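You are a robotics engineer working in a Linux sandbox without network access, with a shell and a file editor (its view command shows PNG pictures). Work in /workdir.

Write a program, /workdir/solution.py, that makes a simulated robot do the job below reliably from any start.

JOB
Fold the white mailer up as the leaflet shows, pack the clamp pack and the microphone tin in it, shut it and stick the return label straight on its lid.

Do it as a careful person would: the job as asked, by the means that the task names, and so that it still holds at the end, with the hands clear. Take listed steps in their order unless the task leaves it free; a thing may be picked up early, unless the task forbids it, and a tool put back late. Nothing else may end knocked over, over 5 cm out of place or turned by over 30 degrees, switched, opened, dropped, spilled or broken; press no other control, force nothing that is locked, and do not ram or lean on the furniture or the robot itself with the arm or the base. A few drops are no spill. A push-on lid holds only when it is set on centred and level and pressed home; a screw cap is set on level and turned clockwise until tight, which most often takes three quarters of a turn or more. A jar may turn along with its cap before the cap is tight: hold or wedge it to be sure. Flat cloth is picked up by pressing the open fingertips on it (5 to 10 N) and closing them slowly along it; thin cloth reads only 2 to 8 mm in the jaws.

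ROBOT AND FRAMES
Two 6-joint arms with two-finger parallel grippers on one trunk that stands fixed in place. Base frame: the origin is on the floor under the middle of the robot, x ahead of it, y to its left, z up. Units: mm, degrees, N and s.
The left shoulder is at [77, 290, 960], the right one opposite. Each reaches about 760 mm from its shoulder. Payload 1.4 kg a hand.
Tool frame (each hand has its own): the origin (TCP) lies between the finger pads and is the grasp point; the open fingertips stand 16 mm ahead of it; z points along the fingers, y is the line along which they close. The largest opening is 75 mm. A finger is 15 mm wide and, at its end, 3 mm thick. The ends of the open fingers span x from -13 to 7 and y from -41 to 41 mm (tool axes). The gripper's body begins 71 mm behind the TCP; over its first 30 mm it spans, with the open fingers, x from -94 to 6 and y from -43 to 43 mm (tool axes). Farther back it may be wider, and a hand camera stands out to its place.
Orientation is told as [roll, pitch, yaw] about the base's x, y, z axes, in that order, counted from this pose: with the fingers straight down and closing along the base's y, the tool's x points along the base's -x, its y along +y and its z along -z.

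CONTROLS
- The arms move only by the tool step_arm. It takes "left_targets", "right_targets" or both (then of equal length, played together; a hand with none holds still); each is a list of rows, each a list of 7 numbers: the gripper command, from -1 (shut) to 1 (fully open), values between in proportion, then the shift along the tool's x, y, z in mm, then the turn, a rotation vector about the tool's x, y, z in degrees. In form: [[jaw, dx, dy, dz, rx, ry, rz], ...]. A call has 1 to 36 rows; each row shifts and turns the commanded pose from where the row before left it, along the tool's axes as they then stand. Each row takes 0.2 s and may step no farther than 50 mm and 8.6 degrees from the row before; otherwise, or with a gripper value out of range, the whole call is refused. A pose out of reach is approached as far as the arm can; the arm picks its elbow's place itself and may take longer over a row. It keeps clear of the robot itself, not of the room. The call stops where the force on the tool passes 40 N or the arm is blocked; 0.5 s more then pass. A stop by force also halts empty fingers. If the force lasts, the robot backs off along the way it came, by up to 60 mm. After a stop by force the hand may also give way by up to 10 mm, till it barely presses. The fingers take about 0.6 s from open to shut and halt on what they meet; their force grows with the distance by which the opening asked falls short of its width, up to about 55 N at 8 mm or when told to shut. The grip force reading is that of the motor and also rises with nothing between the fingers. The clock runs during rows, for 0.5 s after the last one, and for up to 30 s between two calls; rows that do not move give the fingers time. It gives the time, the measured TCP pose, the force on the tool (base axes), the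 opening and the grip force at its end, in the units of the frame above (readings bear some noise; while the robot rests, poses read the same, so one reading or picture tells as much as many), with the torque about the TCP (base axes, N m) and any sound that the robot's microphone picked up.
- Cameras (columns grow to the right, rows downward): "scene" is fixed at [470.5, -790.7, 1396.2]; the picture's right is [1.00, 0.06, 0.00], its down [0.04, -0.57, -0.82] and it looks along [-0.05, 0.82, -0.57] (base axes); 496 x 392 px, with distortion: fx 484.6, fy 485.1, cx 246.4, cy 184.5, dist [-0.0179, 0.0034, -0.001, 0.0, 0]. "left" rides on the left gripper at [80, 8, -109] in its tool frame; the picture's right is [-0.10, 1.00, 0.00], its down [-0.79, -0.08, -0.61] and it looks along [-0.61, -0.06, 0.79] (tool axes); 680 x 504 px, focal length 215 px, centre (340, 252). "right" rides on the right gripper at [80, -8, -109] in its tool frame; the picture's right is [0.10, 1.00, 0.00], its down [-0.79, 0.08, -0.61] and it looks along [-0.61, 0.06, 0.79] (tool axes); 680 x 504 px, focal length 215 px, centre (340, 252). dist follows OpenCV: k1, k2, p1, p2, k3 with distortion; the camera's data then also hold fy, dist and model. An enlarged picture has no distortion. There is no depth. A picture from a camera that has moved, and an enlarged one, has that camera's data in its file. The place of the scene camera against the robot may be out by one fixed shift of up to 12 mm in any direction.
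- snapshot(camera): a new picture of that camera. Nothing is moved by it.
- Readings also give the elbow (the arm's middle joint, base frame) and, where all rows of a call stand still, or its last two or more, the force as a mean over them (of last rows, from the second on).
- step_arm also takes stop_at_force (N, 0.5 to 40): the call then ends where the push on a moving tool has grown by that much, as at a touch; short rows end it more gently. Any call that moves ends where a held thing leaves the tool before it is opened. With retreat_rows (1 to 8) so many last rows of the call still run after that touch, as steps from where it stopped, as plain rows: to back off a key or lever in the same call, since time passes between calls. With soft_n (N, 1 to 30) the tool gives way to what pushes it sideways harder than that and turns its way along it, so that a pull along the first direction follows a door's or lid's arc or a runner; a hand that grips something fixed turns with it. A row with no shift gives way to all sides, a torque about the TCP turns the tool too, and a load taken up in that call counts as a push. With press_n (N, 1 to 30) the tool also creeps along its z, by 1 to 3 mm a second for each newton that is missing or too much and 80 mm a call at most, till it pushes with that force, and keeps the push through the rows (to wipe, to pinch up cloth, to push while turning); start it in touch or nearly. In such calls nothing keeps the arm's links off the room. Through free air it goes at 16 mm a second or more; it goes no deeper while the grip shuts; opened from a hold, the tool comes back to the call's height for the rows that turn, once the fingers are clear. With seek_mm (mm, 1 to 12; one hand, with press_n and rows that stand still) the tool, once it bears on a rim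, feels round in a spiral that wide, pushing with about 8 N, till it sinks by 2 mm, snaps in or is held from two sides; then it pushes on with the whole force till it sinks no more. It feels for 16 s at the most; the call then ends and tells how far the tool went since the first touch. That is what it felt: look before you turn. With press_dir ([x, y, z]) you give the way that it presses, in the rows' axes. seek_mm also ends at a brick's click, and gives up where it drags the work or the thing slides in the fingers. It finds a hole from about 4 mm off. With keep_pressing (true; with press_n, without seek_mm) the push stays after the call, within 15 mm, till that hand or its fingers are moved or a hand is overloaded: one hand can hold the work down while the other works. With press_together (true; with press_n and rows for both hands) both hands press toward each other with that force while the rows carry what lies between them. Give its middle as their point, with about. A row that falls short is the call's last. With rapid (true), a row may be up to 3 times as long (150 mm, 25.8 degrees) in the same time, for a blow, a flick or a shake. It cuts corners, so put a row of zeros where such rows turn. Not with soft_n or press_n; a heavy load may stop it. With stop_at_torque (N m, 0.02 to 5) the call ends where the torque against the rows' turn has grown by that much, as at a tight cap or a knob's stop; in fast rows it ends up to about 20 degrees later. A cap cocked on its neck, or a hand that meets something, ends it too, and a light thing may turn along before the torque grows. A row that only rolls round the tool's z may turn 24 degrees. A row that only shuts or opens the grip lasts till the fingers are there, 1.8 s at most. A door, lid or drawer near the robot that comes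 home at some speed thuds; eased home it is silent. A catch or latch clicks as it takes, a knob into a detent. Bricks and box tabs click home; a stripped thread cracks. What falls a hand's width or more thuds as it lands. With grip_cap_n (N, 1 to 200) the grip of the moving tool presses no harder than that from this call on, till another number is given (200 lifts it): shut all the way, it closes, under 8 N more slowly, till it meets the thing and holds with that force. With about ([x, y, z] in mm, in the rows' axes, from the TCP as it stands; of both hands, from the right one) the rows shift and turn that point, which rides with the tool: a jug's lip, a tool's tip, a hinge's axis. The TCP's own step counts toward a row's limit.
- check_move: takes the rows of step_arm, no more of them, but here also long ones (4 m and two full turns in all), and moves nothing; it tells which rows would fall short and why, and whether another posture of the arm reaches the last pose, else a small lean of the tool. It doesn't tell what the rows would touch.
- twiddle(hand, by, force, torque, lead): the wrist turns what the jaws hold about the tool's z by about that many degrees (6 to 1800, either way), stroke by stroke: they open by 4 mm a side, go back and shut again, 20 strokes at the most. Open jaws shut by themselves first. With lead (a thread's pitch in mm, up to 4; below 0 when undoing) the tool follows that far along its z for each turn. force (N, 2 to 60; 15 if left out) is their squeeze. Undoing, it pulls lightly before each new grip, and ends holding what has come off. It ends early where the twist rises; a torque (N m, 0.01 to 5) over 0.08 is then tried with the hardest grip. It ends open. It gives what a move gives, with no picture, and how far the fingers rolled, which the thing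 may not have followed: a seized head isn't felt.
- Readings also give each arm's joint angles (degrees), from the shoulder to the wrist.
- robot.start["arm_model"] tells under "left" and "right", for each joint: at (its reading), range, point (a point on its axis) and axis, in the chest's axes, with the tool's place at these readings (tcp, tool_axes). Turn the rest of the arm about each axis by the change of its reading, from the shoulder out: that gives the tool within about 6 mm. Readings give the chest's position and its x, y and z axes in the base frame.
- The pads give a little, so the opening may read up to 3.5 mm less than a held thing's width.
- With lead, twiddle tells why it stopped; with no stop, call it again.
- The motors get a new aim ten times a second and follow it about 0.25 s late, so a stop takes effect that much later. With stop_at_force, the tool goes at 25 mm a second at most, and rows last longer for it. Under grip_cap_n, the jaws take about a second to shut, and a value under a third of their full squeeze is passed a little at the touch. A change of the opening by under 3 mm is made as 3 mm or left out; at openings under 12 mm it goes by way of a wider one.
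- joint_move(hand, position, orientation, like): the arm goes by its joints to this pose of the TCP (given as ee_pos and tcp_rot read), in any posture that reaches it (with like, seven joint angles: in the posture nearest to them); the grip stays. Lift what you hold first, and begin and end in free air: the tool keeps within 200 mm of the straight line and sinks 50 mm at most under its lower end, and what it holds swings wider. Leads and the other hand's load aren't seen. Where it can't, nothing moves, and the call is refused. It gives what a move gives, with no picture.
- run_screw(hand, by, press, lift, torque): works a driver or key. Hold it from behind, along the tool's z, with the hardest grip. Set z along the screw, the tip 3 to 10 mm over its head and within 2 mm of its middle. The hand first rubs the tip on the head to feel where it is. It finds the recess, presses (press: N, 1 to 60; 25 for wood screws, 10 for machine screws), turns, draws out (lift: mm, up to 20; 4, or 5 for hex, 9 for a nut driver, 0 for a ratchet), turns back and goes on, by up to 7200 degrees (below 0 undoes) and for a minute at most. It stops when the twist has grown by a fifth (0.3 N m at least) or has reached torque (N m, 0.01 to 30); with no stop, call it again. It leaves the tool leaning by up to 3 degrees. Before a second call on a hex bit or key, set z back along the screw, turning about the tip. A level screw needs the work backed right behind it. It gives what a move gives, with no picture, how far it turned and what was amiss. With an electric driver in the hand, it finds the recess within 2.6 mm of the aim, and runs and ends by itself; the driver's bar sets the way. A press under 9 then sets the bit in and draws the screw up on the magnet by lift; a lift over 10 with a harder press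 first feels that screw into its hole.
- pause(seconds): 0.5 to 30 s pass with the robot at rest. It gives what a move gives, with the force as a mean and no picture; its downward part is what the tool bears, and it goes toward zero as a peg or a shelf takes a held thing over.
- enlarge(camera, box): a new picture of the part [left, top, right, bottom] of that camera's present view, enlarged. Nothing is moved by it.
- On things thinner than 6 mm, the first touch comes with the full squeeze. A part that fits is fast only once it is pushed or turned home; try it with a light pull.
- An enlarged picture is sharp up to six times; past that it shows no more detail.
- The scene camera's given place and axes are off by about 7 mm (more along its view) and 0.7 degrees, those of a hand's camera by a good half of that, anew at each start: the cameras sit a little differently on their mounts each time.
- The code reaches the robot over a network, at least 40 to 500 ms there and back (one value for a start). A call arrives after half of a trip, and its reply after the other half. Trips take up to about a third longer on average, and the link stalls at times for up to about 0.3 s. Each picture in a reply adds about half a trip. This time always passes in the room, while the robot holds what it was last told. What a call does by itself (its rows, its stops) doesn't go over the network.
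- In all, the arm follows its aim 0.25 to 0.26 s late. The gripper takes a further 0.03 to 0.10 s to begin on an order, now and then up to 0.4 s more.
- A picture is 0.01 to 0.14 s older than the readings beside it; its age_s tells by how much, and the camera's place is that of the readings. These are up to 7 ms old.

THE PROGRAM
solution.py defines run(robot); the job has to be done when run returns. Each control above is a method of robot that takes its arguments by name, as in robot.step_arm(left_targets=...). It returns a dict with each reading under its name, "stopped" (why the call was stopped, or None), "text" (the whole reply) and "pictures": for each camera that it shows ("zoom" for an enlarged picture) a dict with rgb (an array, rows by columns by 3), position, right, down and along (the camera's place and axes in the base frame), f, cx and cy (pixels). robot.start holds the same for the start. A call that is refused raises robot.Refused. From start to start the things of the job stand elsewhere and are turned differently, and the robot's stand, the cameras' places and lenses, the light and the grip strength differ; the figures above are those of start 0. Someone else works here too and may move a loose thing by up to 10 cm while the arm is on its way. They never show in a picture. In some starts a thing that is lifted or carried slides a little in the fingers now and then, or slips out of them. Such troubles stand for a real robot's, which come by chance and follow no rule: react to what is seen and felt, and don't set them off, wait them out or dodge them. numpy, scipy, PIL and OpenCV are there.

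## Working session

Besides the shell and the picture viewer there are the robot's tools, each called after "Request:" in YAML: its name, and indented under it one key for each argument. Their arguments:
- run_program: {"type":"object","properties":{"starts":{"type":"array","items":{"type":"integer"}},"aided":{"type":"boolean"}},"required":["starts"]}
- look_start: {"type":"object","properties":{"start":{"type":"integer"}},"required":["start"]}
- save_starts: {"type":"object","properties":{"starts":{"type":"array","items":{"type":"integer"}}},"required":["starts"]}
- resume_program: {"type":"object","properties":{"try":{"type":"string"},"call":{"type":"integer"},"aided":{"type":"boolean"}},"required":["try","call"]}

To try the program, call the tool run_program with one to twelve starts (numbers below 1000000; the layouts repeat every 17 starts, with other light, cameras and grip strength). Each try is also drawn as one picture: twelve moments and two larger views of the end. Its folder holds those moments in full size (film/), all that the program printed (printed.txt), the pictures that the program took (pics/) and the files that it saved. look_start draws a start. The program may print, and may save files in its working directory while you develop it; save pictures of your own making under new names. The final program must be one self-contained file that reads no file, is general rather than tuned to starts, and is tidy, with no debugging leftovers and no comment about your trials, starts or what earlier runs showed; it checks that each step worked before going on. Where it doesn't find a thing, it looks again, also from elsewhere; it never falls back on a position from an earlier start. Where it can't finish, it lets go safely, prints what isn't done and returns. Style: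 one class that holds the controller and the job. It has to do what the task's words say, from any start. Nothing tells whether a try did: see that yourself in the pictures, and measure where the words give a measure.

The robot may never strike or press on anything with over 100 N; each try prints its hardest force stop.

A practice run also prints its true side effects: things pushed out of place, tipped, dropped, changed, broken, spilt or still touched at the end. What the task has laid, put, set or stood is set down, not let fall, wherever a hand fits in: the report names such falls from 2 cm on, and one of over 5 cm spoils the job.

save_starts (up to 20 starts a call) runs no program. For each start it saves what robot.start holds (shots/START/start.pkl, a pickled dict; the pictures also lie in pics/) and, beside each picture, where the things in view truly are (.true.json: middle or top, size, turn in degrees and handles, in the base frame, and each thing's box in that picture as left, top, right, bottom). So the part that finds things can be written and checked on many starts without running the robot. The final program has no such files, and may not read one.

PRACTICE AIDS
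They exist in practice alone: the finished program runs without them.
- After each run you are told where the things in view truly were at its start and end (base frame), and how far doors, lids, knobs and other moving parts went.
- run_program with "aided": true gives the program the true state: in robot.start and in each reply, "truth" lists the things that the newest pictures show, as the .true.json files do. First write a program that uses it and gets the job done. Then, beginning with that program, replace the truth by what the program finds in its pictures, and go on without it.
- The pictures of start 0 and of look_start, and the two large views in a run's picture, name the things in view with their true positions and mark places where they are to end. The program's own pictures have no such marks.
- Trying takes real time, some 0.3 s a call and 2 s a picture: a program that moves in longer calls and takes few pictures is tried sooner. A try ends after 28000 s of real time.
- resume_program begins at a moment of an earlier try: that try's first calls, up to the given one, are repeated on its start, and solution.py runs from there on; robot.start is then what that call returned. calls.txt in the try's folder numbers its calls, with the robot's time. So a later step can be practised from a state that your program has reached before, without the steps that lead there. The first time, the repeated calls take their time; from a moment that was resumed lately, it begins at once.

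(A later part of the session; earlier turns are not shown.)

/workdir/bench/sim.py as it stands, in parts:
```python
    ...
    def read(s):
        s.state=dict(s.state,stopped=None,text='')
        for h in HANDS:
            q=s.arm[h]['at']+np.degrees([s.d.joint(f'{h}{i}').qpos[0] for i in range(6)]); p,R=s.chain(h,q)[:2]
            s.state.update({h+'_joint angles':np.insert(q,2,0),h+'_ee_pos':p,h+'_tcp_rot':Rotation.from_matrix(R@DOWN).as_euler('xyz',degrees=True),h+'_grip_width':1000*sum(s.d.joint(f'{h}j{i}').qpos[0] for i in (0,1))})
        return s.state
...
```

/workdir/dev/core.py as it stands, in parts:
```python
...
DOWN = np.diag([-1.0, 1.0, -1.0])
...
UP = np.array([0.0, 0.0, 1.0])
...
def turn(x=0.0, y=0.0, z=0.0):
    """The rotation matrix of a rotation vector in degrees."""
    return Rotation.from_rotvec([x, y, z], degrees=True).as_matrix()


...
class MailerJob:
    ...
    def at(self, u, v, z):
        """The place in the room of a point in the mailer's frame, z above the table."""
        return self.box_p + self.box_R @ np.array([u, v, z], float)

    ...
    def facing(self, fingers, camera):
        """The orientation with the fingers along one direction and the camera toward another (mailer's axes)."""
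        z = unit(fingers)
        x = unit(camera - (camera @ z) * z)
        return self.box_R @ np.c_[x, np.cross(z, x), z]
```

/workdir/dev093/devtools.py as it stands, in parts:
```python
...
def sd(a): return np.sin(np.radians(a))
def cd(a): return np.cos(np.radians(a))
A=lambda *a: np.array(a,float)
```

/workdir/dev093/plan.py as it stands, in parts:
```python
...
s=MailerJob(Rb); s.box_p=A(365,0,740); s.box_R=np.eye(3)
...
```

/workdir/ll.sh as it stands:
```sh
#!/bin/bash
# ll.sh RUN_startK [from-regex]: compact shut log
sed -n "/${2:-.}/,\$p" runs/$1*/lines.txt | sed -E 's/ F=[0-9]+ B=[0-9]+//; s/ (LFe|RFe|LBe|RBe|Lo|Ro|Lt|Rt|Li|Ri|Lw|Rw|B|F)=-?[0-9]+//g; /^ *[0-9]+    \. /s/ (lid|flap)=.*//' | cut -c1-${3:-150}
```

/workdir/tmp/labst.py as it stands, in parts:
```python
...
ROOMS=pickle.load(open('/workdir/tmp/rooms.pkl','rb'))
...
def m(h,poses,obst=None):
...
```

```bash
cd /workdir && python3 - <<'E'
src=open('tmp/labst.py').read().split('SK=range')[0]
exec(src)
h='right'
def path(L,D=14):
    a,n=A(sd(L),0,-cd(L)),A(cd(L),0,sd(L)); out=[]
    for th,back in ((0,8),(90-L,0)):
        T=A(-21-21.5*cd(th),0,21.5*sd(th))+D*a-back*n; w=max(0,(6-T[2])/sd(L)) if back else 0
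        out.append(T+w/2*n)
    return [out[0]-30*a]+out+[out[-1]+A(0,0,70)]
for k in range(17):
    t=ROOMS[k][1]['return label']; M=turn(z=(t['yaw']+180)%180-90); c=A(*t['centre']); o=[]
    for lean in (45,38,30,22):
        for psi in (0,-8,-16,-24):
            v=[(m(h,[(c+M@p,M@turn(z=psi)@turn(y=-lean)@turn(x=-sk)@turn(z=90)@DOWN) for p in path(lean)],(c+M@A(41,0,-38),M,A(60,59,37.5))),sk) for sk in (12,0,-12,-24,-36)]
            if max(v)[0]>=6: o.append(f'L{lean} psi{psi} sk{max(v)[1]}:{max(v)[0]:.0f}'); break
    print(k,c[:2],(t['yaw']+180)%180-90//1,'|',' | '.join(o))
E
./ll.sh 097_start163 "> right outer" 170 | head -24;  ./ll.sh 097_start145 "> right outer" 150 | grep -A3 -B3 moved | head -30; ./ll.sh 097_start157 "> right outer" 150 | head -24
```

```text
0 [ 460. -315.] -11.0 | L45 psi0 sk12:25 | L38 psi0 sk0:29 | L30 psi0 sk0:26 | L22 psi0 sk0:24
1 [ 355. -299.] -2.0 | L45 psi0 sk12:6 | L38 psi0 sk12:13 | L30 psi0 sk12:20 | L22 psi0 sk0:24
2 [ 463. -249.] 16.0 | L45 psi0 sk12:19 | L38 psi0 sk0:25 | L30 psi0 sk0:25 | L22 psi0 sk0:24
3 [ 570. -364.] -13.0 | L45 psi0 sk0:31 | L38 psi0 sk0:29 | L30 psi0 sk0:26 | L22 psi0 sk0:24
4 [ 565. -445.] 14.0 | L45 psi-8 sk12:13 | L38 psi-8 sk12:13 | L30 psi-8 sk12:12 | L22 psi-8 sk12:12
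5 [ 531. -323.] -28.0 | L45 psi0 sk0:31 | L38 psi0 sk0:29 | L30 psi0 sk0:26 | L22 psi0 sk0:24
6 [ 437. -373.] 7.0 | L45 psi0 sk0:13 | L38 psi0 sk12:19 | L30 psi0 sk12:20 | L22 psi0 sk12:17
7 [ 430. -322.] 2.0 | L45 psi0 sk12:14 | L38 psi0 sk12:21 | L30 psi0 sk0:26 | L22 psi0 sk0:24
8 [ 311. -373.] -21.0 | L38 psi0 sk12:10 | L30 psi0 sk12:16 | L22 psi0 sk0:19
9 [ 431. -337.] -8.0 | L45 psi0 sk12:19 | L38 psi0 sk12:22 | L30 psi0 sk0:26 | L22 psi0 sk0:24
10 [ 330. -317.] 22.0 | L30 psi-8 sk0:8 | L22 psi0 sk12:12
11 [ 330. -316.] -32.0 | L45 psi0 sk12:10 | L38 psi0 sk12:22 | L30 psi0 sk0:24 | L22 psi0 sk0:24
12 [ 355. -312.] -6.0 | L45 psi0 sk12:7 | L38 psi0 sk12:14 | L30 psi0 sk12:20 | L22 psi0 sk0:24
13 [ 417. -395.] 21.0 | L45 psi-16 sk12:9 | L38 psi-16 sk12:16 | L30 psi-8 sk12:6 | L22 psi-8 sk12:8
14 [ 557. -340.] -15.0 | L45 psi0 sk0:31 | L38 psi0 sk0:29 | L30 psi0 sk0:26 | L22 psi0 sk0:24
15 [ 360. -398.] 15.0 | L38 psi-16 sk0:8 | L30 psi-8 sk12:11 | L22 psi-8 sk12:13
16 [ 298. -301.] 2.0 | L30 psi-8 sk12:9 | L22 psi0 sk12:16
480 > right outer @367,25,9 |box 1,1,1 y0 t0
   dodge left 9
488   see q0.28 moved 4 err -2,2,-0 
491 gripped L(-0,83,34) d(2,-3,-1) r(-0,0,-0) F(-1,1,1) w9 |box -2,1,2 y-0 t0
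492 carried L(-0,83,35) d(0,1,-1) r(-0,0,-0) F(-0,-1,1) w9 |box -2,1,2 y1 t0
494   see q0.29 moved 5 err 2,-2,1 
495 tilted L(1,95,32) d(1,-1,3) r(-1,-1,0) F(-0,-2,4) w9 |box -1,7,35 y1 t23
496 under R(-13,-167,81) d(-3,1,-5) r(-0,0,-0) F(-1,-1,2) w0 |box -1,7,35 y-0 t23
497 down R(-12,-141,60) d(-4,1,-4) r(0,1,0) F(1,-1,2) w0 |box 2,-1,5 y1 t2
499 a R(-19,-78,99) d(3,1,0) r(0,-1,-0) F(-1,-2,1) w10 |box 1,0,3 y1 t1
500   see q0.30 moved 4 err -0,-3,1/90
501 b R(-12,-68,62) d(3,0,-1) r(-0,-0,-0) F(-2,-7,4) w64 |box -0,0,1 y1 t0
502 d R(-14,-71,43) d(5,-1,5) r(-1,-1,-0) F(2,-1,2) w31 |box 1,2,1 y1 t0
503 f R(-8,-71,30) d(-1,-0,-7) r(-1,0,1) F(-2,-3,3) w32 |box 1,2,1 y1 t0
   ! 504 stopped in row 6 (right hand): the held thing left the tool; the commanded pose is now the measured one
   ! 505 stopped in row 10 (right hand): the held thing left the tool; the commanded pose is now the measured one
506 i R(-1,-74,30) d(-8,-7,-6) r(-1,2,0) F(2,2,1) w8 |box 4,7,1 y3 t0
507 j R(-3,-76,28) d(-6,-4,-4) r(1,2,-2) F(3,6,8) w9 |box 3,6,2 y3 t0
508 eased R(-14,-80,28) d(5,1,-0) r(-0,-1,-0) F(-1,-1,0) w16 |box 2,2,1 y2 t0
509 closed R(-14,-80,23) d(5,-0,3) r(1,-1,-0) F(1,3,-1) w11 |box 2,2,1 y2 t0
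   ! 510 heard: click
510 k R(-15,-80,18) d(6,0,0) r(1,-1,-1) F(-1,1,4) w12 |box 2,2,1 y2 t0
511 squeezed R(-17,-84,22) d(8,4,2) r(0,-1,-1) F(-0,-1,-0) w9 |box 1,-3,3 y1 t1
512 open R(-14,-83,24) d(5,3,-0) r(1,-1,-0) F(-0,-1,0) w30 |box 1,-3,2 y1 t0
373 > right outer @387,45,1 |box -1,-2,2 y1 t0
381   see q0.31 moved 1 err 0,-1,1 
383   match clamp pack 0.78 err [-1.8 -0.   8.5] true yaw -156 tilt 0
   find clamp pack 0.78 [462.  352.  760.5] 24
387   match clamp pack 0.69 err [-0.8  1.   8.5] true yaw -156 tilt 0
--
392 carried L(-8,176,47) d(2,-1,3) r(0,-1,-0) F(1,0,-1) w39 |box 0,-1,1 y1 t0
393 carried L(-8,-27,89) d(2,-2,-1) r(0,-0,0) F(-2,3,-0) w39 |box 0,-1,1 y1 t0
395 set L(-5,-31,9) d(1,-0,-2) r(0,-0,0) F(-0,1,4) w39 |box 0,-1,1 y1 t0
401   see q0.31 moved 1 err -1,-1,1 
401   match clamp pack 0.72 err [-2.6  5.2  9. ] true yaw -180 tilt 0
401   match clamp pack 0.61 err [-1.2 -0.8  9. ] true yaw -180 tilt 0
   packed clamp pack 0.72 [ -4.9 -25.4  20. ]
--
   find microphone tin 0.80 [494.  264.  760.5] 8
407   match microphone tin 0.25 err [ 2.5 -8.9  8.5] true yaw -157 tilt 0
   refind 0.25 [ 2. 20.  0.] -4
407 trouble in put_in: the microphone tin has been moved L(110,219,51) d(-1,-1,-5) r(0,0,-0) F(0,-0,1) w74 R(-11,-210,136) d(0,0,-1) r(0,0,0) F(-2,0,-
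415   see q0.31 moved 1 err -0,-2,1 
415   match microphone tin 0.15 err [-120.8 -238.     8. ] true yaw -157 tilt 0
415   match microphone tin 0.19 err [-112.1 -257.6    8. ] true yaw -157 tilt 0
   packed microphone tin 0.19 [ -1.7 -10.5  20. ]
--
426 carried L(-7,177,47) d(1,-2,3) r(-0,-1,1) F(-0,2,0) w48 |box -0,-2,1 y1 t0
427 carried L(-7,30,88) d(1,-2,0) r(0,-0,0) F(-2,2,-1) w48 |box -0,-2,1 y1 t0
428 set L(-7,29,8) d(1,-1,-1) r(-0,-0,0) F(0,-0,6) w48 |box -0,-2,1 y1 t0
434   see q0.32 moved 6 err -1,-2,-0 
434   match microphone tin 0.56 err [-4.4  3.5  9. ] true yaw -155 tilt 0
434   match microphone tin 0.83 err [-2.8 -2.5  9. ] true yaw -155 tilt 0
   packed microphone tin 0.83 [-5.  25.4 20. ]
379 > right outer @388,43,1 |box -1,-3,1 y1 t0
386   see q0.31 moved 2 err -1,-3,-0 
388   match clamp pack 0.59 err [-7.1  0.4  8.5] true yaw -140 tilt 0
   find clamp pack 0.59 [538.  290.  760.5] 36
390   match clamp pack 0.74 err [-1.1  2.2  8.5] true yaw -140 tilt 0
   find clamp pack 0.74 [544.  292.  760.5] 44
394   match clamp pack 0.73 err [0.9 0.1 8.5] true yaw -140 tilt 0
   refind 0.73 [ 2. -2.  0.] -3
397 picked L(168,240,7) d(-3,-1,-4) r(0,1,-0) F(-2,1,1) w39 |box -1,-3,1 y-0 t0
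   ! 399 stopped in row 2 (left hand): the held thing left the tool; the commanded pose is now the measured one
400 carried L(-7,177,48) d(1,-2,2) r(-0,-1,-1) F(3,-1,-0) w0 |box -1,-3,1 y-0 t0
400 trouble in put_in: the clamp pack has slipped out of the fingers L(-7,177,48) d(1,-2,2) r(-0,-1,-1) F(3,-1,-0) w0 R(-11,-209,136) d(0,0,-1) r(0,0,
410   see q0.31 moved 0 err -2,-3,-0 
410   match clamp pack 0.19 err [-109.2 -228.1    8. ] true yaw -141 tilt 0
410   match clamp pack 0.19 err [-105.6 -253.7    8. ] true yaw -141 tilt 0
   packed clamp pack 0.19 [ 53.6 -10.9  20. ]
412   match clamp pack 0.62 err [-7.1 -0.3  8.5] true yaw -141 tilt 0
   find clamp pack 0.62 [530.  290.  760.5] 36
418   match clamp pack 0.74 err [-0.1 -0.6  8.5] true yaw -141 tilt 0
   refind 0.74 [7. 0. 0.] 5
421 picked L(159,242,8) d(-3,0,-7) r(0,1,0) F(-1,0,0) w39 |box -2,-3,1 y-0 t0
423 carried L(-9,178,47) d(3,-3,3) r(-0,-1,-1) F(3,-1,-2) w39 |box -2,-3,1 y-0 t0
424 carried L(-6,-26,88) d(0,-3,0) r(0,-0,0) F(-2,3,0) w39 |box -2,-3,1 y-0 t0
426 set L(-7,-32,9) d(1,-0,-2) r(0,-0,0) F(-1,1,4) w39 |box -2,-3,1 y-0 t0
```

```bash
cd /workdir && grep -n -B8 -A14 "passed its limit" runs/097_start163/lines.txt | cut -c1-200 | head -50; grep -B5 -A3 "meet the other" runs/097_start163/lines.txt runs/097_start169/lines.txt -h | cut -c1-220; grep -h -B3 -A3 "joint 4" runs/097_start165/lines.txt runs/097_start147/lines.txt | cut -c1-200 | head -40
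```

```text
1-blank 0.61555123 [249.  99. 740.] -14.999999999999998
2-calibrated on 16 views to [1.6 1.7 1.8 2.1] [ 0.5 -1.   0.6  0.2  0.3 -0.4  5.4 -2.4 -5.4 -0.1  0.1  0.2 -1.8 -0.1  0.6  2.2 -1.3  5.3  0.8  4.3  5.5  0.  -0.1  0.3]
3-gauge -0.4 [-0.4 -0.4]
4-target [336. -20. 740.] from [248.6  95.6 740. ] -15.387588764311438
5- 72   see q0.48 moved 3 err 2,1,-0 
6-   dodge left 3
7:   ! 76 stopped in row 15 (left hand): the force on the tool passed its limit at 40 N (the readings are from after the stop); the commande
8: 76 trouble in steer: stopped in row 15 (left hand): the force on the tool passed its limit at 40 N (the readings are from after the stop); the commanded pose is now the measured one L(-68,143,-1) d
9-blank 0.7180202 [249.  96. 740.] -18.000000000000004
10- 92   see q0.43 moved 2 err 3,0,1 
11-target [336. -20. 740.] from [250.   94.3 740. ] -17.154572431617716
12-103   see q0.49 moved 1 err 3,1,1 
13-106 steered L(33,17,3) d(-9,8,-2) r(2,2,-0) F(-2,1,2) w0 R(189,-194,-2) d(18,3,3) r(1,-3,-0) F(-6,0,5) w0  |box 7,-17,1 y1 t0
14-107 steered L(33,20,3) d(-18,13,-2) r(3,3,-0) F(3,-2,0) w0 R(202,-199,-2) d(23,11,3) r(2,-4,0) F(-8,-0,5) w0  |box 7,-16,1 y2 t0
15-blank 0.7394456 [246.  78. 740.] -14.999999999999998
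16-117   see q0.43 moved 1 err 2,1,1 
17-target [336. -20. 740.] from [246.2  77.5 740. ] -16.140437007881477
18-133   see q0.33 moved 0 err 2,1,1 
19-137 steered L(25,39,2) d(-1,1,-1) r(1,1,-0) F(-3,5,8) w0 R(207,-186,-2) d(-4,8,3) r(3,1,-1) F(-1,5,7) w0  |box 118,-69,2 y16 t0
20-138 steered L(25,39,2) d(-3,3,-1) r(1,0,-0) F(-1,5,7) w0 R(207,-185,-2) d(-8,15,3) r(3,2,0) F(1,2,7) w0  |box 118,-69,2 y16 t0
21-blank 0.8289129 [333. -21. 740.] 0.0
22-147   see q0.52 moved 4 err 3,1,-0 
454   see q0.25 moved 2 err -0,3,-0 Lo=88
454 > left outer @353,-17,6 F=90 B=88 RFe=95 RBe=92 Ro=4 Rt=1 Li=98 Ri=1 Lw=1 Rw=1 |box -0,3,2 y-0 t0
456 carried R(15,-77,31) d(-4,4,-6) r(0,1,1) F(-1,-2,3) w2 F=90 B=88 RFe=97 RBe=98 Ro=4 Lt=81 Rt=1 Ri=1 Lw=1 Rw=1 |box -17,-5,4 y11 t2
458   see q0.27 moved 16 err -2,2,-0 
   dodge left 6
   ! 462 left hand out of reach, approached as far as the arm can: row 9 (row 9: the arm would meet the other arm; short by 16.0 mm and 0.0
462 trouble in hold_for_side: left hand out of reach, approached as far as the arm can: row 9 (row 9: the arm would meet the other arm; short by 16.0 mm and 0.0 degrees) L(-35,83,103) d(0,0,0) r(0,0,0) F(-1,3,1) w30 R(16
   ! 466 left hand out of reach, approached as far as the arm can: row 1 (row 1: the arm would meet the other arm; short by 15.0 mm and 0.0
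   ! 467 right hand out of reach, approached as far as the arm can: row 1 (row 1: the arm would meet the other arm; short by 6.0 mm and 1.0
   ! 470 right hand out of reach, approached as far as the arm can: row 1 (row 1: the arm would meet the other arm; short by 15.0 mm and 0.
480   see q0.30 moved 5 err 1,1,0 B=88 Ro=5/4 Rt=7/1 Ri=-7/1
480 > right outer @367,25,9 F=90 LFe=89 LBe=89 RBe=79 Lo=90 Ro=4 Lt=81 Rt=1 Li=98 Ri=1 Lw=1 Rw=1 |box 1,1,1 y0 t0
   dodge left 9
--
485 down L(-19,176,26) d(3,-1,2) r(0,-0,-0) F(2,1,-1) w0 F=91 B=79 RFe=96 RBe=89 Lo=16 Ro=5 Lt=6 Rt=1 Li=5 Rw=1 |box 6,3,4 y1 t2
487 a L(-21,79,95) d(5,-2,3) r(-0,-1,0) F(-1,2,1) w9 LFe=92 RFe=96 LBe=91 RBe=94 Lo=90 Ro=5 Lt=4 Rt=1 Li=3 Lw=1 Rw=1 |box -1,-3,3 y6 t1
488   see q0.29 moved 8 err 2,5,-0 Lo=87/90
489 b L(-14,66,65) d(5,1,-4) r(1,0,1) F(-1,4,5) w65 B=86 LFe=92 RFe=96 LBe=91 RBe=97 Lo=90 Ro=5 Lt=36 Rt=1 Li=13 Lw=1 |box -3,-2,1 y3 t0
490 d L(-14,68,45) d(5,3,3) r(1,-1,0) F(1,-0,2) w30 B=86 LFe=92 RFe=96 LBe=89 RBe=99 Lo=90 Ro=5 Lt=98 Rt=1 Li=16 Lw=1 |box -4,-6,1 y4 t0
   ! 491 left hand out of reach, approached as far as the arm can: row 13 (row 13: the arm would meet the other arm; short by 2.0 mm and 3.
492 f L(-9,66,32) d(0,6,-9) r(6,-0,-3) F(-2,5,4) w33 F=91 B=86 LFe=92 RFe=96 LBe=90 RBe=99 Lo=90 Ro=5 Lt=98 Rt=1 Li=48 |box -4,-6,1 y4 t0
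   ! 493 stopped in row 15 (left hand): the held thing left the tool; the commanded pose is now the measured one
494 i L(-6,75,29) d(-3,6,-6) r(2,0,-1) F(-2,1,2) w11 B=86 LFe=90 RFe=95 LBe=90 RBe=98 Lo=90 Ro=5 Lt=79 Rt=1 Li=101 Rw=1 |box -3,-6,1 y3 t0
--
496 squeezed L(-9,78,26) d(-0,2,-2) r(1,0,-0) F(-0,1,1) w10 B=86 LFe=90 RFe=95 LBe=89 RBe=98 Lo=90 Ro=5 Lt=82 Rt=1 Li=98 Rw=1 |box -4,-3,2 y3 t0
497 open L(-11,80,25) d(2,0,-1) r(0,-0,-0) F(-1,2,-0) w30 B=86 LFe=90 RFe=95 LBe=89 RBe=98 Lo=90 Ro=5 Lt=82 Rt=1 Li=97 Rw=1 |box -4,-3,2 y3 t0
503   see q0.25 moved 9 err 1,5,-0 Lo=87
503 > left outer @379,-21,10 F=91 B=86 RFe=95 RBe=98 Ro=5 Rt=1 Li=97 Lw=1 Rw=1 |box 1,5,2 y-0 t0
   dodge left 3
   ! 509 left hand out of reach, approached as far as the arm can: row 2 (row 2: the arm would meet the other arm; short by 9.0 mm and 0.0 
   ! 510 left hand out of reach, approached as far as the arm can: row 1 (row 1: the arm would meet the other arm; short by 14.0 mm and 0.0
510 trouble in hold_for_side: left hand out of reach, approached as far as the arm can: row 1 (row 1: the arm would meet the other arm; short by 14.0 mm and 0.0 degrees) L(-11,81,58) d(0,0,0) r(0,0,0) F(-1,0,1) w30 R(19,
   ! 514 left hand out of reach, approached as far as the arm can: row 2 (row 2: the arm would meet the other arm; short by 8.0 mm and 0.0 
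   ! 515 left hand out of reach, approached as far as the arm can: row 1 (row 1: the arm would meet the other arm; short by 13.0 mm and 0.0
   ! 518 right hand out of reach, approached as far as the arm can: row 2 (row 2: the arm would meet the other arm; short by 12.0 mm and 0.
   poor fit 0.06
530   see q0.23 moved 24 err 1,4,0 B=88 Ro=9/4 Rt=-14/1 Ri=7/0
530 > right outer @358,-32,5 RFe=76 RBe=70 Lo=90 Ro=4 Lt=82 Rt=1 Li=97 Lw=1 Rw=1 |box 1,4,1 y0 t0
137   see q0.49 moved 3 err 3,-2,-0 
139 pinch 0.35 30N 10N R(-81,-54,-3) d(10,9,4) r(2,-2,-0) F(-0,1,28) w68  |box 1,-2,1 y-1 t0
140 tilt 1N R(-67,-48,22) d(1,3,4) r(1,0,-2) F(-3,1,27) w56 F=48 |box 2,-2,1 y-0 t0
   ! 141 right hand out of reach, approached as far as the arm can: row 2 (row 2: joint 4 at its end (1 is at the shoulder); short by 16.0 
141 trouble in prise_front: right hand out of reach, approached as far as the arm can: row 2 (row 2: joint 4 at its end (1 is at the shoulder); short by 16.0 mm and 3.0 degrees) L(-118,341,246) d(-1,0
151   see q0.47 moved 3 err 0,-0,0 F=20/19
151 > front @383,-11,2 F=19 |box 0,-0,2 y0 t0
155   see q0.45 moved 3 err 2,2,0 
--
146   see q0.48 moved 3 err 3,-2,-0 
148 pinch 0.35 30N 11N R(-81,-53,-3) d(10,8,5) r(2,-2,-0) F(-0,-0,31) w70  |box 1,-2,1 y-0 t0
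149 tilt 2N R(-64,-49,21) d(-1,4,6) r(1,1,-1) F(-4,0,29) w58 F=51 |box 1,-2,1 y-0 t0
   ! 150 right hand out of reach, approached as far as the arm can: row 3 (row 3: joint 4 at its end (1 is at the shoulder); short by 9.0 m
   ! 151 right hand out of reach, approached as far as the arm can: row 1 (row 1: joint 4 at its end (1 is at the shoulder); short by 13.0 
151 trouble in prise_front: right hand out of reach, approached as far as the arm can: row 1 (row 1: joint 4 at its end (1 is at the shoulder); short by 13.0 mm and 2.0 degrees) L(-137,332,242) d(0,0,
162   see q0.48 moved 51 err 1,1,-0 F=22/22
162 > front @392,-56,-4 F=22 |box 1,1,2 y-0 t0
166   see q0.49 moved 3 err 2,4,-0 
```

```bash
cd /workdir && cat dev/see.py; python3 tmp/room.py '097_start163 097_start169' | tail
```

```text
    # ---------------------------------------------------------------- the table from above

    def tones(self, picture):
        """The picture's colours as shares of the card's, and where it shows card and where wood."""
        rgb = cv2.GaussianBlur(picture['rgb'].astype(np.float32), (0, 0), 0.8) / self.white[picture['camera']]
        coolness = (rgb[..., 2] + 0.02) / (rgb[..., 0] + 0.02)
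        return rgb, (rgb.min(2) > 0.5) & (coolness > 0.75), coolness < 0.55

    def from_above(self, picture, image, height=0.0):
        """What an image of this picture's size shows of each cell of the map, at a height above the table."""
        return np.nan_to_num(self.sample(image.astype(np.float32), self.project(picture, MAP + height * UP)))

    @staticmethod
    def stencil(outline, size):
        """How much of each cell of a square lies inside an outline about its middle."""
        cells = np.zeros((8 * size + 4, 8 * size + 4), np.float32)
        cv2.fillPoly(cells, [np.round(4 * (outline[:, ::-1] + size) + 1.5).astype(np.int32)], 1)
        return cv2.resize(cells, None, fx=0.25, fy=0.25, interpolation=cv2.INTER_AREA)

    def find_blank(self, pictures):
        """Find the flat blank anywhere on the table; returns how well it matches, 1 being a perfect match."""
        votes = seen = 0
        for picture in pictures:
            _, card, wood = self.tones(picture)
            votes, seen = votes + self.from_above(picture, 1.0 * card - wood), seen + self.from_above(picture, card | wood)
        size, best = 100, -1.0
        votes = np.pad(votes / np.maximum(seen, 1), size)
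        for yaw in range(-180, 180, 3):
            inside = self.stencil(OUTLINE @ turn(z=yaw)[:2, :2].T / CELL, size)
            around = cv2.dilate(inside, np.ones((21, 21), np.uint8)) - inside
            match = cv2.matchTemplate(votes, np.float32(inside / inside.sum() - around / around.sum()) / 2, cv2.TM_CCORR)
            if match.max() > best:
                best, self.box_p, self.box_R = match.max(), MAP[np.unravel_index(match.argmax(), match.shape)], turn(z=yaw)
        return best

    def survey(self, pictures):
        """Map how far each spot of the table is from its edges and from other things than the flat blank."""
        blank = OUTLINE @ self.box_R[:2, :2].T + self.box_p[:2] - MAP[0, 0, :2]
        free = cv2.fillPoly(np.zeros(MAP.shape[:2], np.uint8), [np.int32(blank[:, ::-1] / CELL)], 1)
        free |= sum(self.from_above(picture, self.tones(picture)[2]) for picture in pictures) > 0.5
        free = cv2.morphologyEx(free, cv2.MORPH_CLOSE, np.ones((3, 3), np.uint8))
        _, parts, sizes, _ = cv2.connectedComponentsWithStats(1 - free)
        free[sizes[parts, cv2.CC_STAT_AREA] < 150] = 1
        _, parts, sizes, _ = cv2.connectedComponentsWithStats(cv2.morphologyEx(free, cv2.MORPH_OPEN, np.ones((19, 19), np.uint8)))
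        free = parts == 1 + sizes[1:, cv2.CC_STAT_AREA].argmax()
        self.room = CELL * (distance_transform_edt(free) - distance_transform_edt(~free))

    def room_at(self, spots):
        cells = np.clip(np.round((spots - MAP[0, 0, :2]) / CELL).astype(int), 0, np.array(self.room.shape) - 1)
        return self.room[cells[..., 0], cells[..., 1]]

    def place_for(self, x, y, back=261, left=206, right=206, hand=()):
        """The place nearest to (x, y) with room for the blank, as far as it extends to each side, and for a hand at these spots."""
        places = np.stack(np.meshgrid(np.arange(306, x + 16, CELL), y + np.arange(-75, 76, CELL)), -1).reshape(-1, 2)
        rim = self.rim_points(np.clip(OUTLINE, [-25, -right], [back, left]))[0]
        spots = np.vstack([rim, *hand])
        wanted = np.r_[np.where((np.abs(rim[:, 1]) > 100), 26, 12), [14] * len(hand)]
        cost = (np.maximum(wanted - self.room_at(places[:, None] + spots), 0) ** 2).sum(1) / 30
        cost += 0.15 * np.linalg.norm((places - [x, y]) * [1.5, 1], axis=1) + 0.5 * np.maximum(345 - places[:, 0], 0)
        return np.r_[places[cost.argmin()], TABLE]

    def route(self, target, swing):
        """Places and turns of the blank on the way to a target that keeps it clearest of other things."""
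        yaw, rim = turn_of(self.box_R)[2], self.rim_points(OUTLINE)[0]
        s = np.linspace(0, 1, int(max(np.linalg.norm(target - self.box_p) / 8, abs(swing) / 3)) + 2)[:, None]
        routes = [[(self.box_p + [x, y, 0] * (target - self.box_p), turn(z=yaw - w * swing)) for x, y, w in s + s * (1 - s) * haste]
                  for haste in product((0, 1, -1), repeat=3)]
        return min(routes, key=lambda route: sum(np.maximum(8 - self.room_at(p[:2] + rim @ R[:2, :2].T), 0).max() ** 2 for p, R in route))

    def locate_blank(self):
        """Find the flat blank from the parked hands, or else from farther out."""
        for x in (0, 120):
            for h in HANDS:
                p, R = self.park(h)
                self.go(h, (p + [x, 0, 0], turn(y=-x / 6) @ R), jaw=0, step=40, rest=1)
                self.anchor(h)
            match = self.find_blank([self.look(camera) for camera in (*HANDS, 'scene')])
            self.log('blank', match, self.box_p, turn_of(self.box_R)[2])
            if match > 0.45:
                return self.see([self.view(h) for h in HANDS]) if self.views else None
        raise RuntimeError('the blank is not to be seen')Traceback (most recent call last):
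  File "/workdir/tmp/room.py", line 18, in <module>
    cv2.imwrite('/workdir/tmp/a.jpg',np.vstack([np.hstack(ims[k:k+3]) for k in range(0,len(ims),3)]))
                                     ~~~~~~~~~^^^^^^^^^^^^^^^^^^^^^^^^^^^^^^^^^^^^^^^^^^^^^^^^^^^^^^
    return _nx.concatenate(arrs, 0, dtype=dtype, casting=casting)
           ~~~~~~~~~~~~~~~^^^^^^^^^^^^^^^^^^^^^^^^^^^^^^^^^^^^^^^
ValueError: need at least one array to concatenate
```

```bash
cd /workdir && python3 - <<'E'
src=open('tmp/labst.py').read().split('SK=range')[0]
exec(src)
h='right'
def path(L,D=14):
    a,n=A(sd(L),0,-cd(L)),A(cd(L),0,sd(L)); out=[]
    for th,back in ((0,8),(90-L,0)):
        T=A(-21-21.5*cd(th),0,21.5*sd(th))+D*a-back*n; w=max(0,(6-T[2])/sd(L)) if back else 0
        out.append(T+w/2*n)
    return [out[0]-30*a]+out+[out[-1]+A(0,0,70)]
for k in (1,4,8,10,11,12,13,15,16):
    t=ROOMS[k][1]['return label']; M=turn(z=(t['yaw']+180)%180-90); c=A(*t['centre']); 
    for sk in (0,10):
      o=[]
      for lean in (45,38,30,22):
        v=[m(h,[(c+M@p,M@turn(y=-lean)@turn(x=-sk)@turn(z=90-tw)@DOWN) for p in path(lean)],(c+M@A(41,0,-38),M,A(60,59,37.5))) for tw in (0,8,16,24)]
        o.append(f'L{lean} '+' '.join(f'{x:2.0f}' if x>0 else ' .' for x in v))
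      print(f'{k:2d} sk{sk:2d} |',' | '.join(o))
print('prise margin: rows v, cols lean')
s.box_p=A(378,-8,740)
for x0 in (345,365,378,390):
  s.box_p=A(x0,-8,740)
  for v in (-45,-30,30,45):
    o=[]
    for lean in (0.03,0.15,0.25,0.35,0.5):
        cam=A(0,-1,0); out=A(-1,0,0); axis=np.cross(out,UP); R=s.facing(-lean*cam-UP,cam); P=[]
        for a in (-8,20,47):
            lever=turn(*(a*axis))@(-out*37.5); P.append((s.at(*(A(-109,v,0)-75*out+3*UP-lever)),turn(*(a*axis))@R))
        o.append(m(h,P))
    print(x0,v,' '.join(f'{x:3.0f}' for x in o))
E
```

```text
 1 sk 0 | L45  .  .  .  . | L38  7  8  9 11 | L30 15 17 18 19 | L22 24 23 23 23
 1 sk10 | L45  5  6  7  . | L38 11 13 14 14 | L30 19 21 21 21 | L22 19 18 18 17
 4 sk 0 | L45  .  7 16 24 | L38  .  6 15 23 | L30  .  6 15 23 | L22  .  7 15 23
 4 sk10 | L45  4 13 21 26 | L38  3 12 20 23 | L30  3 11 19 21 | L22  3 11 18 17
 8 sk 0 | L45  .  .  .  . | L38  .  .  .  . | L30 10 11  3  . | L22 19 20 21 16
 8 sk10 | L45  .  .  .  . | L38  8  2  .  . | L30 15 16 13  4 | L22 19 18 18 17
10 sk 0 | L45  .  .  .  . | L38  .  .  1  5 | L30  .  8 11 12 | L22  4 12 19 20
10 sk10 | L45  .  .  .  . | L38  .  .  .  . | L30  4  5  7  8 | L22 13 14 16 17
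11 sk 0 | L45  .  .  .  . | L38 14  5  .  . | L30 24 23 15  7 | L22 24 23 23 23
11 sk10 | L45  8  .  .  . | L38 24 15  7  . | L30 21 21 21 19 | L22 19 18 18 17
12 sk 0 | L45  .  .  .  . | L38  8  9 10 11 | L30 16 17 18 20 | L22 24 23 23 23
12 sk10 | L45  6  7  8  . | L38 12 14 15 15 | L30 20 21 21 21 | L22 19 18 18 17
13 sk 0 | L45  .  .  1  9 | L38  .  .  2 11 | L30  .  .  4 13 | L22  .  .  7 15
13 sk10 | L45  .  2 11 14 | L38  .  2 11 19 | L30  .  3 12 20 | L22  .  5 13 17
15 sk 0 | L45  .  .  0  9 | L38  .  .  3 12 | L30  .  .  7 15 | L22  .  2 10 19
15 sk10 | L45  .  .  .  3 | L38  .  5  8  9 | L30  .  7 15 17 | L22  1 10 18 17
16 sk 0 | L45  .  .  .  . | L38  .  .  .  . | L30  1  5  7  . | L22 13 14 15 16
16 sk10 | L45  .  .  .  . | L38  .  .  .  . | L30  4  7  7  3 | L22 15 16 18 17
prise margin: rows v, cols lean
345 -45  -9   0   5  10  17
345 -30  -9  -9   4  10  17
345 30  -9  -9  -9   5  17
345 45  -9  -9  -9   4  16
365 -45  -9  -9  -9   5  11
365 -30  -9  -9  -9   4  12
365 30  -9  -9  -9  -9  10
365 45  -9  -9  -9  -9   9
378 -45  -9  -9  -9   1   8
378 -30  -9  -9  -9  -9   8
378 30  -9  -9  -9  -9   5
378 45  -9  -9  -9  -9   4
390 -45  -9  -9  -9  -9   4
390 -30  -9  -9  -9  -9   4
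390 30  -9  -9  -9  -9   0
390 45  -9  -9  -9  -9  -9
```

```bash
cd /workdir && cat hs.py | head -20; python3 hs.py 097_start165 138 143 | cut -c1-260; grep -h "^[ 0-9]* pinch 0\|^[ 0-9]* tilt \|> front" runs/09[37]_*/lines.txt | cut -c1-130 | grep -v "F=9[0-9]\|F=8[0-9]" | head -50
```

```text
import sys,glob,pickle,zlib,numpy as np
# hs.py RUN a b : tip, goal per move
G={}; exec(''.join(open('/workdir/dev/'+f).read() for f in ('core.py','see.py','fit.py','things.py','fold.py','job.py')),G); J=G['MailerJob']; turn_of=G['turn_of']
d=sorted(glob.glob('/workdir/runs/'+sys.argv[1]))[-1]; S=pickle.load(open(d+'/snap.pkl','rb')); f=lambda a:','.join('%.0f'%x for x in a); last={}
for c in sorted(S):
    if int(sys.argv[2])<=c<=int(sys.argv[3]):
        s=J.__new__(J); s.__dict__.update(pickle.loads(zlib.decompress(S[c][0]))); o=''
        for h in ('left','right'):
            t=s.local(s.tip(h)[0]); x=f"{h[0].upper()}({f(t)}) d({f(s.local(s.goal[h][0])-t)}) F({f(s.box_R.T@np.array(s.state[h+'_ft_force']))}) w{s.width(h):.0f}"
            if h not in last or np.abs(last[h]-t).max()>2: o+=' '+x; last[h]=t
        if o: print(c,o,'@',f(s.box_p[:2]),'%.0f'%turn_of(s.box_R)[2])
138  L(-118,341,246) d(-0,0,-0) F(-0,-0,-2) w0 R(-81,-54,-3) d(10,9,4) F(0,2,26) w75 @ 381,-9 2
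140  R(-67,-48,22) d(1,3,4) F(-3,1,27) w56 @ 381,-9 2
141  R(-74,-48,35) d(0,0,0) F(1,0,-1) w65 @ 381,-9 2
143  R(-9,-208,136) d(-1,-2,-1) F(2,0,0) w75 @ 381,-9 2
140 pinch 0.35 30N 9N R(-81,-53,-4) d(10,8,6) r(2,-2,0) F(1,1,27) w70  |box 2,-2,1 y-0 t0
141 tilt 15N R(-68,-50,19) d(4,5,8) r(2,-0,-1) F(3,3,27) w53 F=46 |box 3,-2,2 y-0 t0
151 > front @395,8,3 F=22 |box 0,1,2 y1 t0
141 pinch 0.35 30N 13N R(-72,-61,-6) d(0,16,7) r(4,1,0) F(-2,-1,28) w74  |box 5,-0,1 y-0 t0
142 tilt 2N R(-64,-53,22) d(3,8,7) r(2,0,-1) F(0,1,27) w53 F=51 |box 5,-0,2 y-0 t0
152 > front @380,-5,-2 F=25 |box 1,-1,2 y-0 t0
180 pinch 0.15 30N 15N R(-73,-48,-0) d(1,3,2) r(1,0,-0) F(-3,0,28) w72  |box 6,-0,1 y1 t0
181 tilt 0N R(-44,-46,11) d(-19,1,17) r(-1,6,-2) F(-1,-3,28) w31  |box 6,-0,1 y1 t0
191 > front @342,-24,2  |box 2,1,1 y1 t0
200 pinch 0.15 30N 15N R(-81,-47,-2) d(9,2,4) r(1,-1,-0) F(-3,0,27) w67  |box 1,-1,1 y0 t0
201 tilt 17N R(-69,-45,20) d(3,0,7) r(1,0,-1) F(-5,-1,27) w53 F=46 |box 3,0,1 y0 t0
211 > front @346,-25,2  |box 2,0,2 y0 t0
140 pinch 0.35 30N 12N R(-80,-54,-2) d(9,9,4) r(2,-2,-0) F(-1,-0,29) w69  |box 0,-2,1 y-0 t0
141 tilt 3N R(-66,-49,23) d(1,4,4) r(1,1,-1) F(-1,2,28) w56 F=50 |box 1,-2,1 y-0 t0
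151 > front @386,-12,1 F=22 |box 1,0,2 y1 t0
140 pinch 0.35 30N 11N R(-83,-52,-3) d(12,7,5) r(1,-2,-0) F(0,2,27) w68 RBe=1 |box 1,-2,1 y-0 t0
141 tilt 5N R(-65,-49,21) d(-1,4,6) r(1,2,-1) F(-4,0,29) w58 F=50 RBe=1 |box 1,-1,1 y-0 t0
151 > front @367,-6,2 F=21 RBe=1 |box -0,-0,1 y0 t0
152 pinch 0.03 30N 14N R(-70,-42,2) d(-2,-3,-0) r(0,1,0) F(-3,-1,27) w71  |box 6,-0,1 y-0 t0
154 tilt 0N R(-39,-41,7) d(-24,-4,21) r(-3,7,-2) F(2,-0,25) w16 F=1 |box 5,-0,1 y-0 t0
166 > front @314,-19,1 F=1 |box 2,-0,1 y-0 t0
176 pinch 0.03 30N 14N R(-72,-42,1) d(1,-3,0) r(0,1,-0) F(-4,0,28) w68 F=1 |box 4,1,1 y0 t0
178 tilt 0N R(-56,-41,17) d(-10,-4,10) r(-1,3,-1) F(-0,1,28) w47 F=20 |box 5,1,1 y0 t0
190 > front @319,-20,2  |box 3,-0,2 y-0 t0
139 pinch 0.35 30N 8N R(-80,-53,-3) d(9,8,4) r(2,-2,0) F(-0,0,29) w70  |box 1,-2,1 y-0 t0
140 tilt 1N R(-66,-48,23) d(1,3,5) r(2,-0,-1) F(0,-0,28) w55 F=48 |box 2,-2,2 y-0 t0
150 > front @371,-8,3 F=21 |box 1,-0,2 y1 t0
148 pinch 0.35 30N 11N R(-81,-53,-3) d(10,8,5) r(2,-2,-0) F(-0,-0,31) w70  |box 1,-2,1 y-0 t0
149 tilt 2N R(-64,-49,21) d(-1,4,6) r(1,1,-1) F(-4,0,29) w58 F=51 |box 1,-2,1 y-0 t0
162 > front @392,-56,-4 F=22 |box 1,1,2 y-0 t0
139 pinch 0.35 30N 13N R(-73,-63,-6) d(1,18,7) r(4,1,0) F(-2,0,26) w74 F=1 |box 3,-0,1 y-0 t0
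140 tilt 6N R(-58,-55,24) d(-3,10,5) r(2,2,-2) F(0,1,29) w61 F=58 |box 3,-0,1 y-0 t0
150 > front @379,-9,-4 F=26 |box -0,-1,2 y0 t0
216 pinch 0.25 30N 15N R(-75,-51,-2) d(3,6,3) r(2,0,-1) F(-2,1,27) w69  |box 7,-1,1 y1 t0
218 tilt 0N R(-47,-46,13) d(-18,1,14) r(0,6,-2) F(-0,-2,27) w37 F=3 |box 7,-1,1 y1 t0
228 > front @341,-22,-1 F=3 |box 2,1,2 y1 t0
238 pinch 0.25 30N 14N R(-77,-49,-1) d(6,4,3) r(1,0,-1) F(-3,2,28) w67 F=4 |box 5,1,1 y1 t0
239 tilt 16N R(-65,-47,19) d(-1,2,7) r(1,2,-2) F(-3,0,26) w53 F=47 |box 7,1,2 y1 t0
249 > front @349,-22,-0  |box 2,1,2 y1 t0
139 pinch 0.35 30N 10N R(-81,-54,-3) d(10,9,4) r(2,-2,-0) F(-0,1,28) w68  |box 1,-2,1 y-1 t0
140 tilt 1N R(-67,-48,22) d(1,3,4) r(1,0,-2) F(-3,1,27) w56 F=48 |box 2,-2,1 y-0 t0
151 > front @383,-11,2 F=19 |box 0,-0,2 y0 t0
185 pinch 0.15 30N 8N R(-74,-46,-0) d(2,1,2) r(1,1,-0) F(-4,0,28) w69  |box 5,2,1 y-0 t0
187 tilt 0N R(-45,-43,10) d(-19,-2,17) r(-1,6,-2) F(-1,-2,26) w28  |box 5,2,1 y-0 t0
199 > front @321,-18,2  |box 2,1,2 y-0 t0
210 pinch 0.25 30N 8N R(-64,-49,1) d(-8,4,1) r(1,3,-0) F(1,1,26) w38  |box 3,1,1 y-0 t0
212 tilt 12N R(-40,-45,1) d(-44,-0,15) r(-1,11,-3) F(1,-3,30) w0  |box 2,1,1 y-0 t0
224 > front @322,-17,2  |box 2,0,2 y0 t0
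235 pinch 0.25 30N 8N R(-64,-47,1) d(-7,2,1) r(1,3,-1) F(0,-1,26) w33  |box 2,0,1 y0 t0
237 tilt 29N R(-44,-43,1) d(-43,-2,14) r(-1,11,-3) F(5,-2,31) w0  |box 2,0,1 y0 t0
```

```bash
cd /workdir && for d in runs/08[1-4]_start* runs/09[37]_start*; do echo -n "$(basename $d): "; grep -h "^[ 0-9]* pinch 0\|^[ 0-9]* tilt [0-9]\|trouble in prise" $d/lines.txt | awk '{ if ($2=="pinch") printf "%s(%s,%s) ", $3, $4,$5; else if ($2=="tilt") {f="F=0"; for(i=1;i<=NF;i++) if ($i ~ /^F=/) f=$i; printf "%s; ", f} else printf "TROUBLE; "}'; grep -h "> front" $d/lines.txt | head -1 | awk '{print $4}'; done; sed -n '/def prise/,/def raise_front/p' dev093/fold.py | head -5
```

```text
081_start17: 0.35(30N,14N) F=61; @386,-9,2
081_start21: 0.25(30N,14N) F=57; TROUBLE; @383,-11,-0
081_start33: 082_start102: 0.35(30N,14N) F=55; @390,-9,1
082_start104: 0.35(30N,9N) F=50; @396,7,3
082_start106: 0.35(30N,14N) F=61; @375,-2,-3
082_start112: 0.35(30N,10N) F=48; @369,-26,1
082_start118: 0.03(30N,9N) F=51; @325,-31,-1
083_start119: 0.35(30N,14N) F=59; @372,-10,-1
083_start121: 0.35(30N,10N) F=50; @380,3,-1
083_start123: 0.35(30N,12N) F=55; TROUBLE; @376,-3,-2
083_start126: 0.35(30N,12N) F=52; @380,-11,-0
083_start129: 0.15(30N,12N) F=1; 0.15(30N,12N) F=47; @337,-24,-2
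084_start136: 0.35(30N,14N) F=60; @375,-10,-1
084_start137: 0.35(30N,9N) F=47; @384,-9,1
084_start139: 0.35(30N,13N) F=59; @376,-7,1
084_start141: 0.25(30N,14N) F=50; @380,-15,-2
084_start142: 0.35(30N,9N) F=50; @384,-21,-1
084_start144: 0.35(30N,8N) TROUBLE; @388,-38,-0
093_start138: 0.35(30N,9N) F=46; @395,8,3
093_start140: 0.35(30N,13N) F=51; @380,-5,-2
093_start146: 0.15(30N,15N) F=0; 0.15(30N,15N) F=46; @342,-24,2
093_start148: 0.35(30N,12N) F=50; @386,-12,1
093_start149: 0.35(30N,11N) F=50; @367,-6,2
093_start152: 0.03(30N,14N) F=1; 0.03(30N,14N) F=20; @314,-19,1
097_start145: 0.35(30N,8N) F=48; @371,-8,3
097_start147: 0.35(30N,11N) F=51; TROUBLE; @392,-56,-4
097_start157: 0.35(30N,13N) F=58; @379,-9,-4
097_start163: 0.25(30N,15N) F=3; 0.25(30N,14N) F=47; @341,-22,-1
097_start165: 0.35(30N,10N) F=48; TROUBLE; @383,-11,2
097_start169: 0.15(30N,8N) F=0; 0.25(30N,8N) F=0; 0.25(30N,8N) F=0; 0.25(30N,16N) F=4; 0.25(30N,10N) F=54; @321,-18,2
    def prise(self, hand, edge, out, camera, tilt=42.0, land=(7.0, 0.0)):
        """Raise a panel that lies on the table: one finger bears on the card past the crease, the other lifts the edge."""
        edge, out, camera = np.r_[edge, 0.0], np.r_[out, 0.0], np.r_[camera, 0.0]
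        axis = np.cross(out, UP)
```

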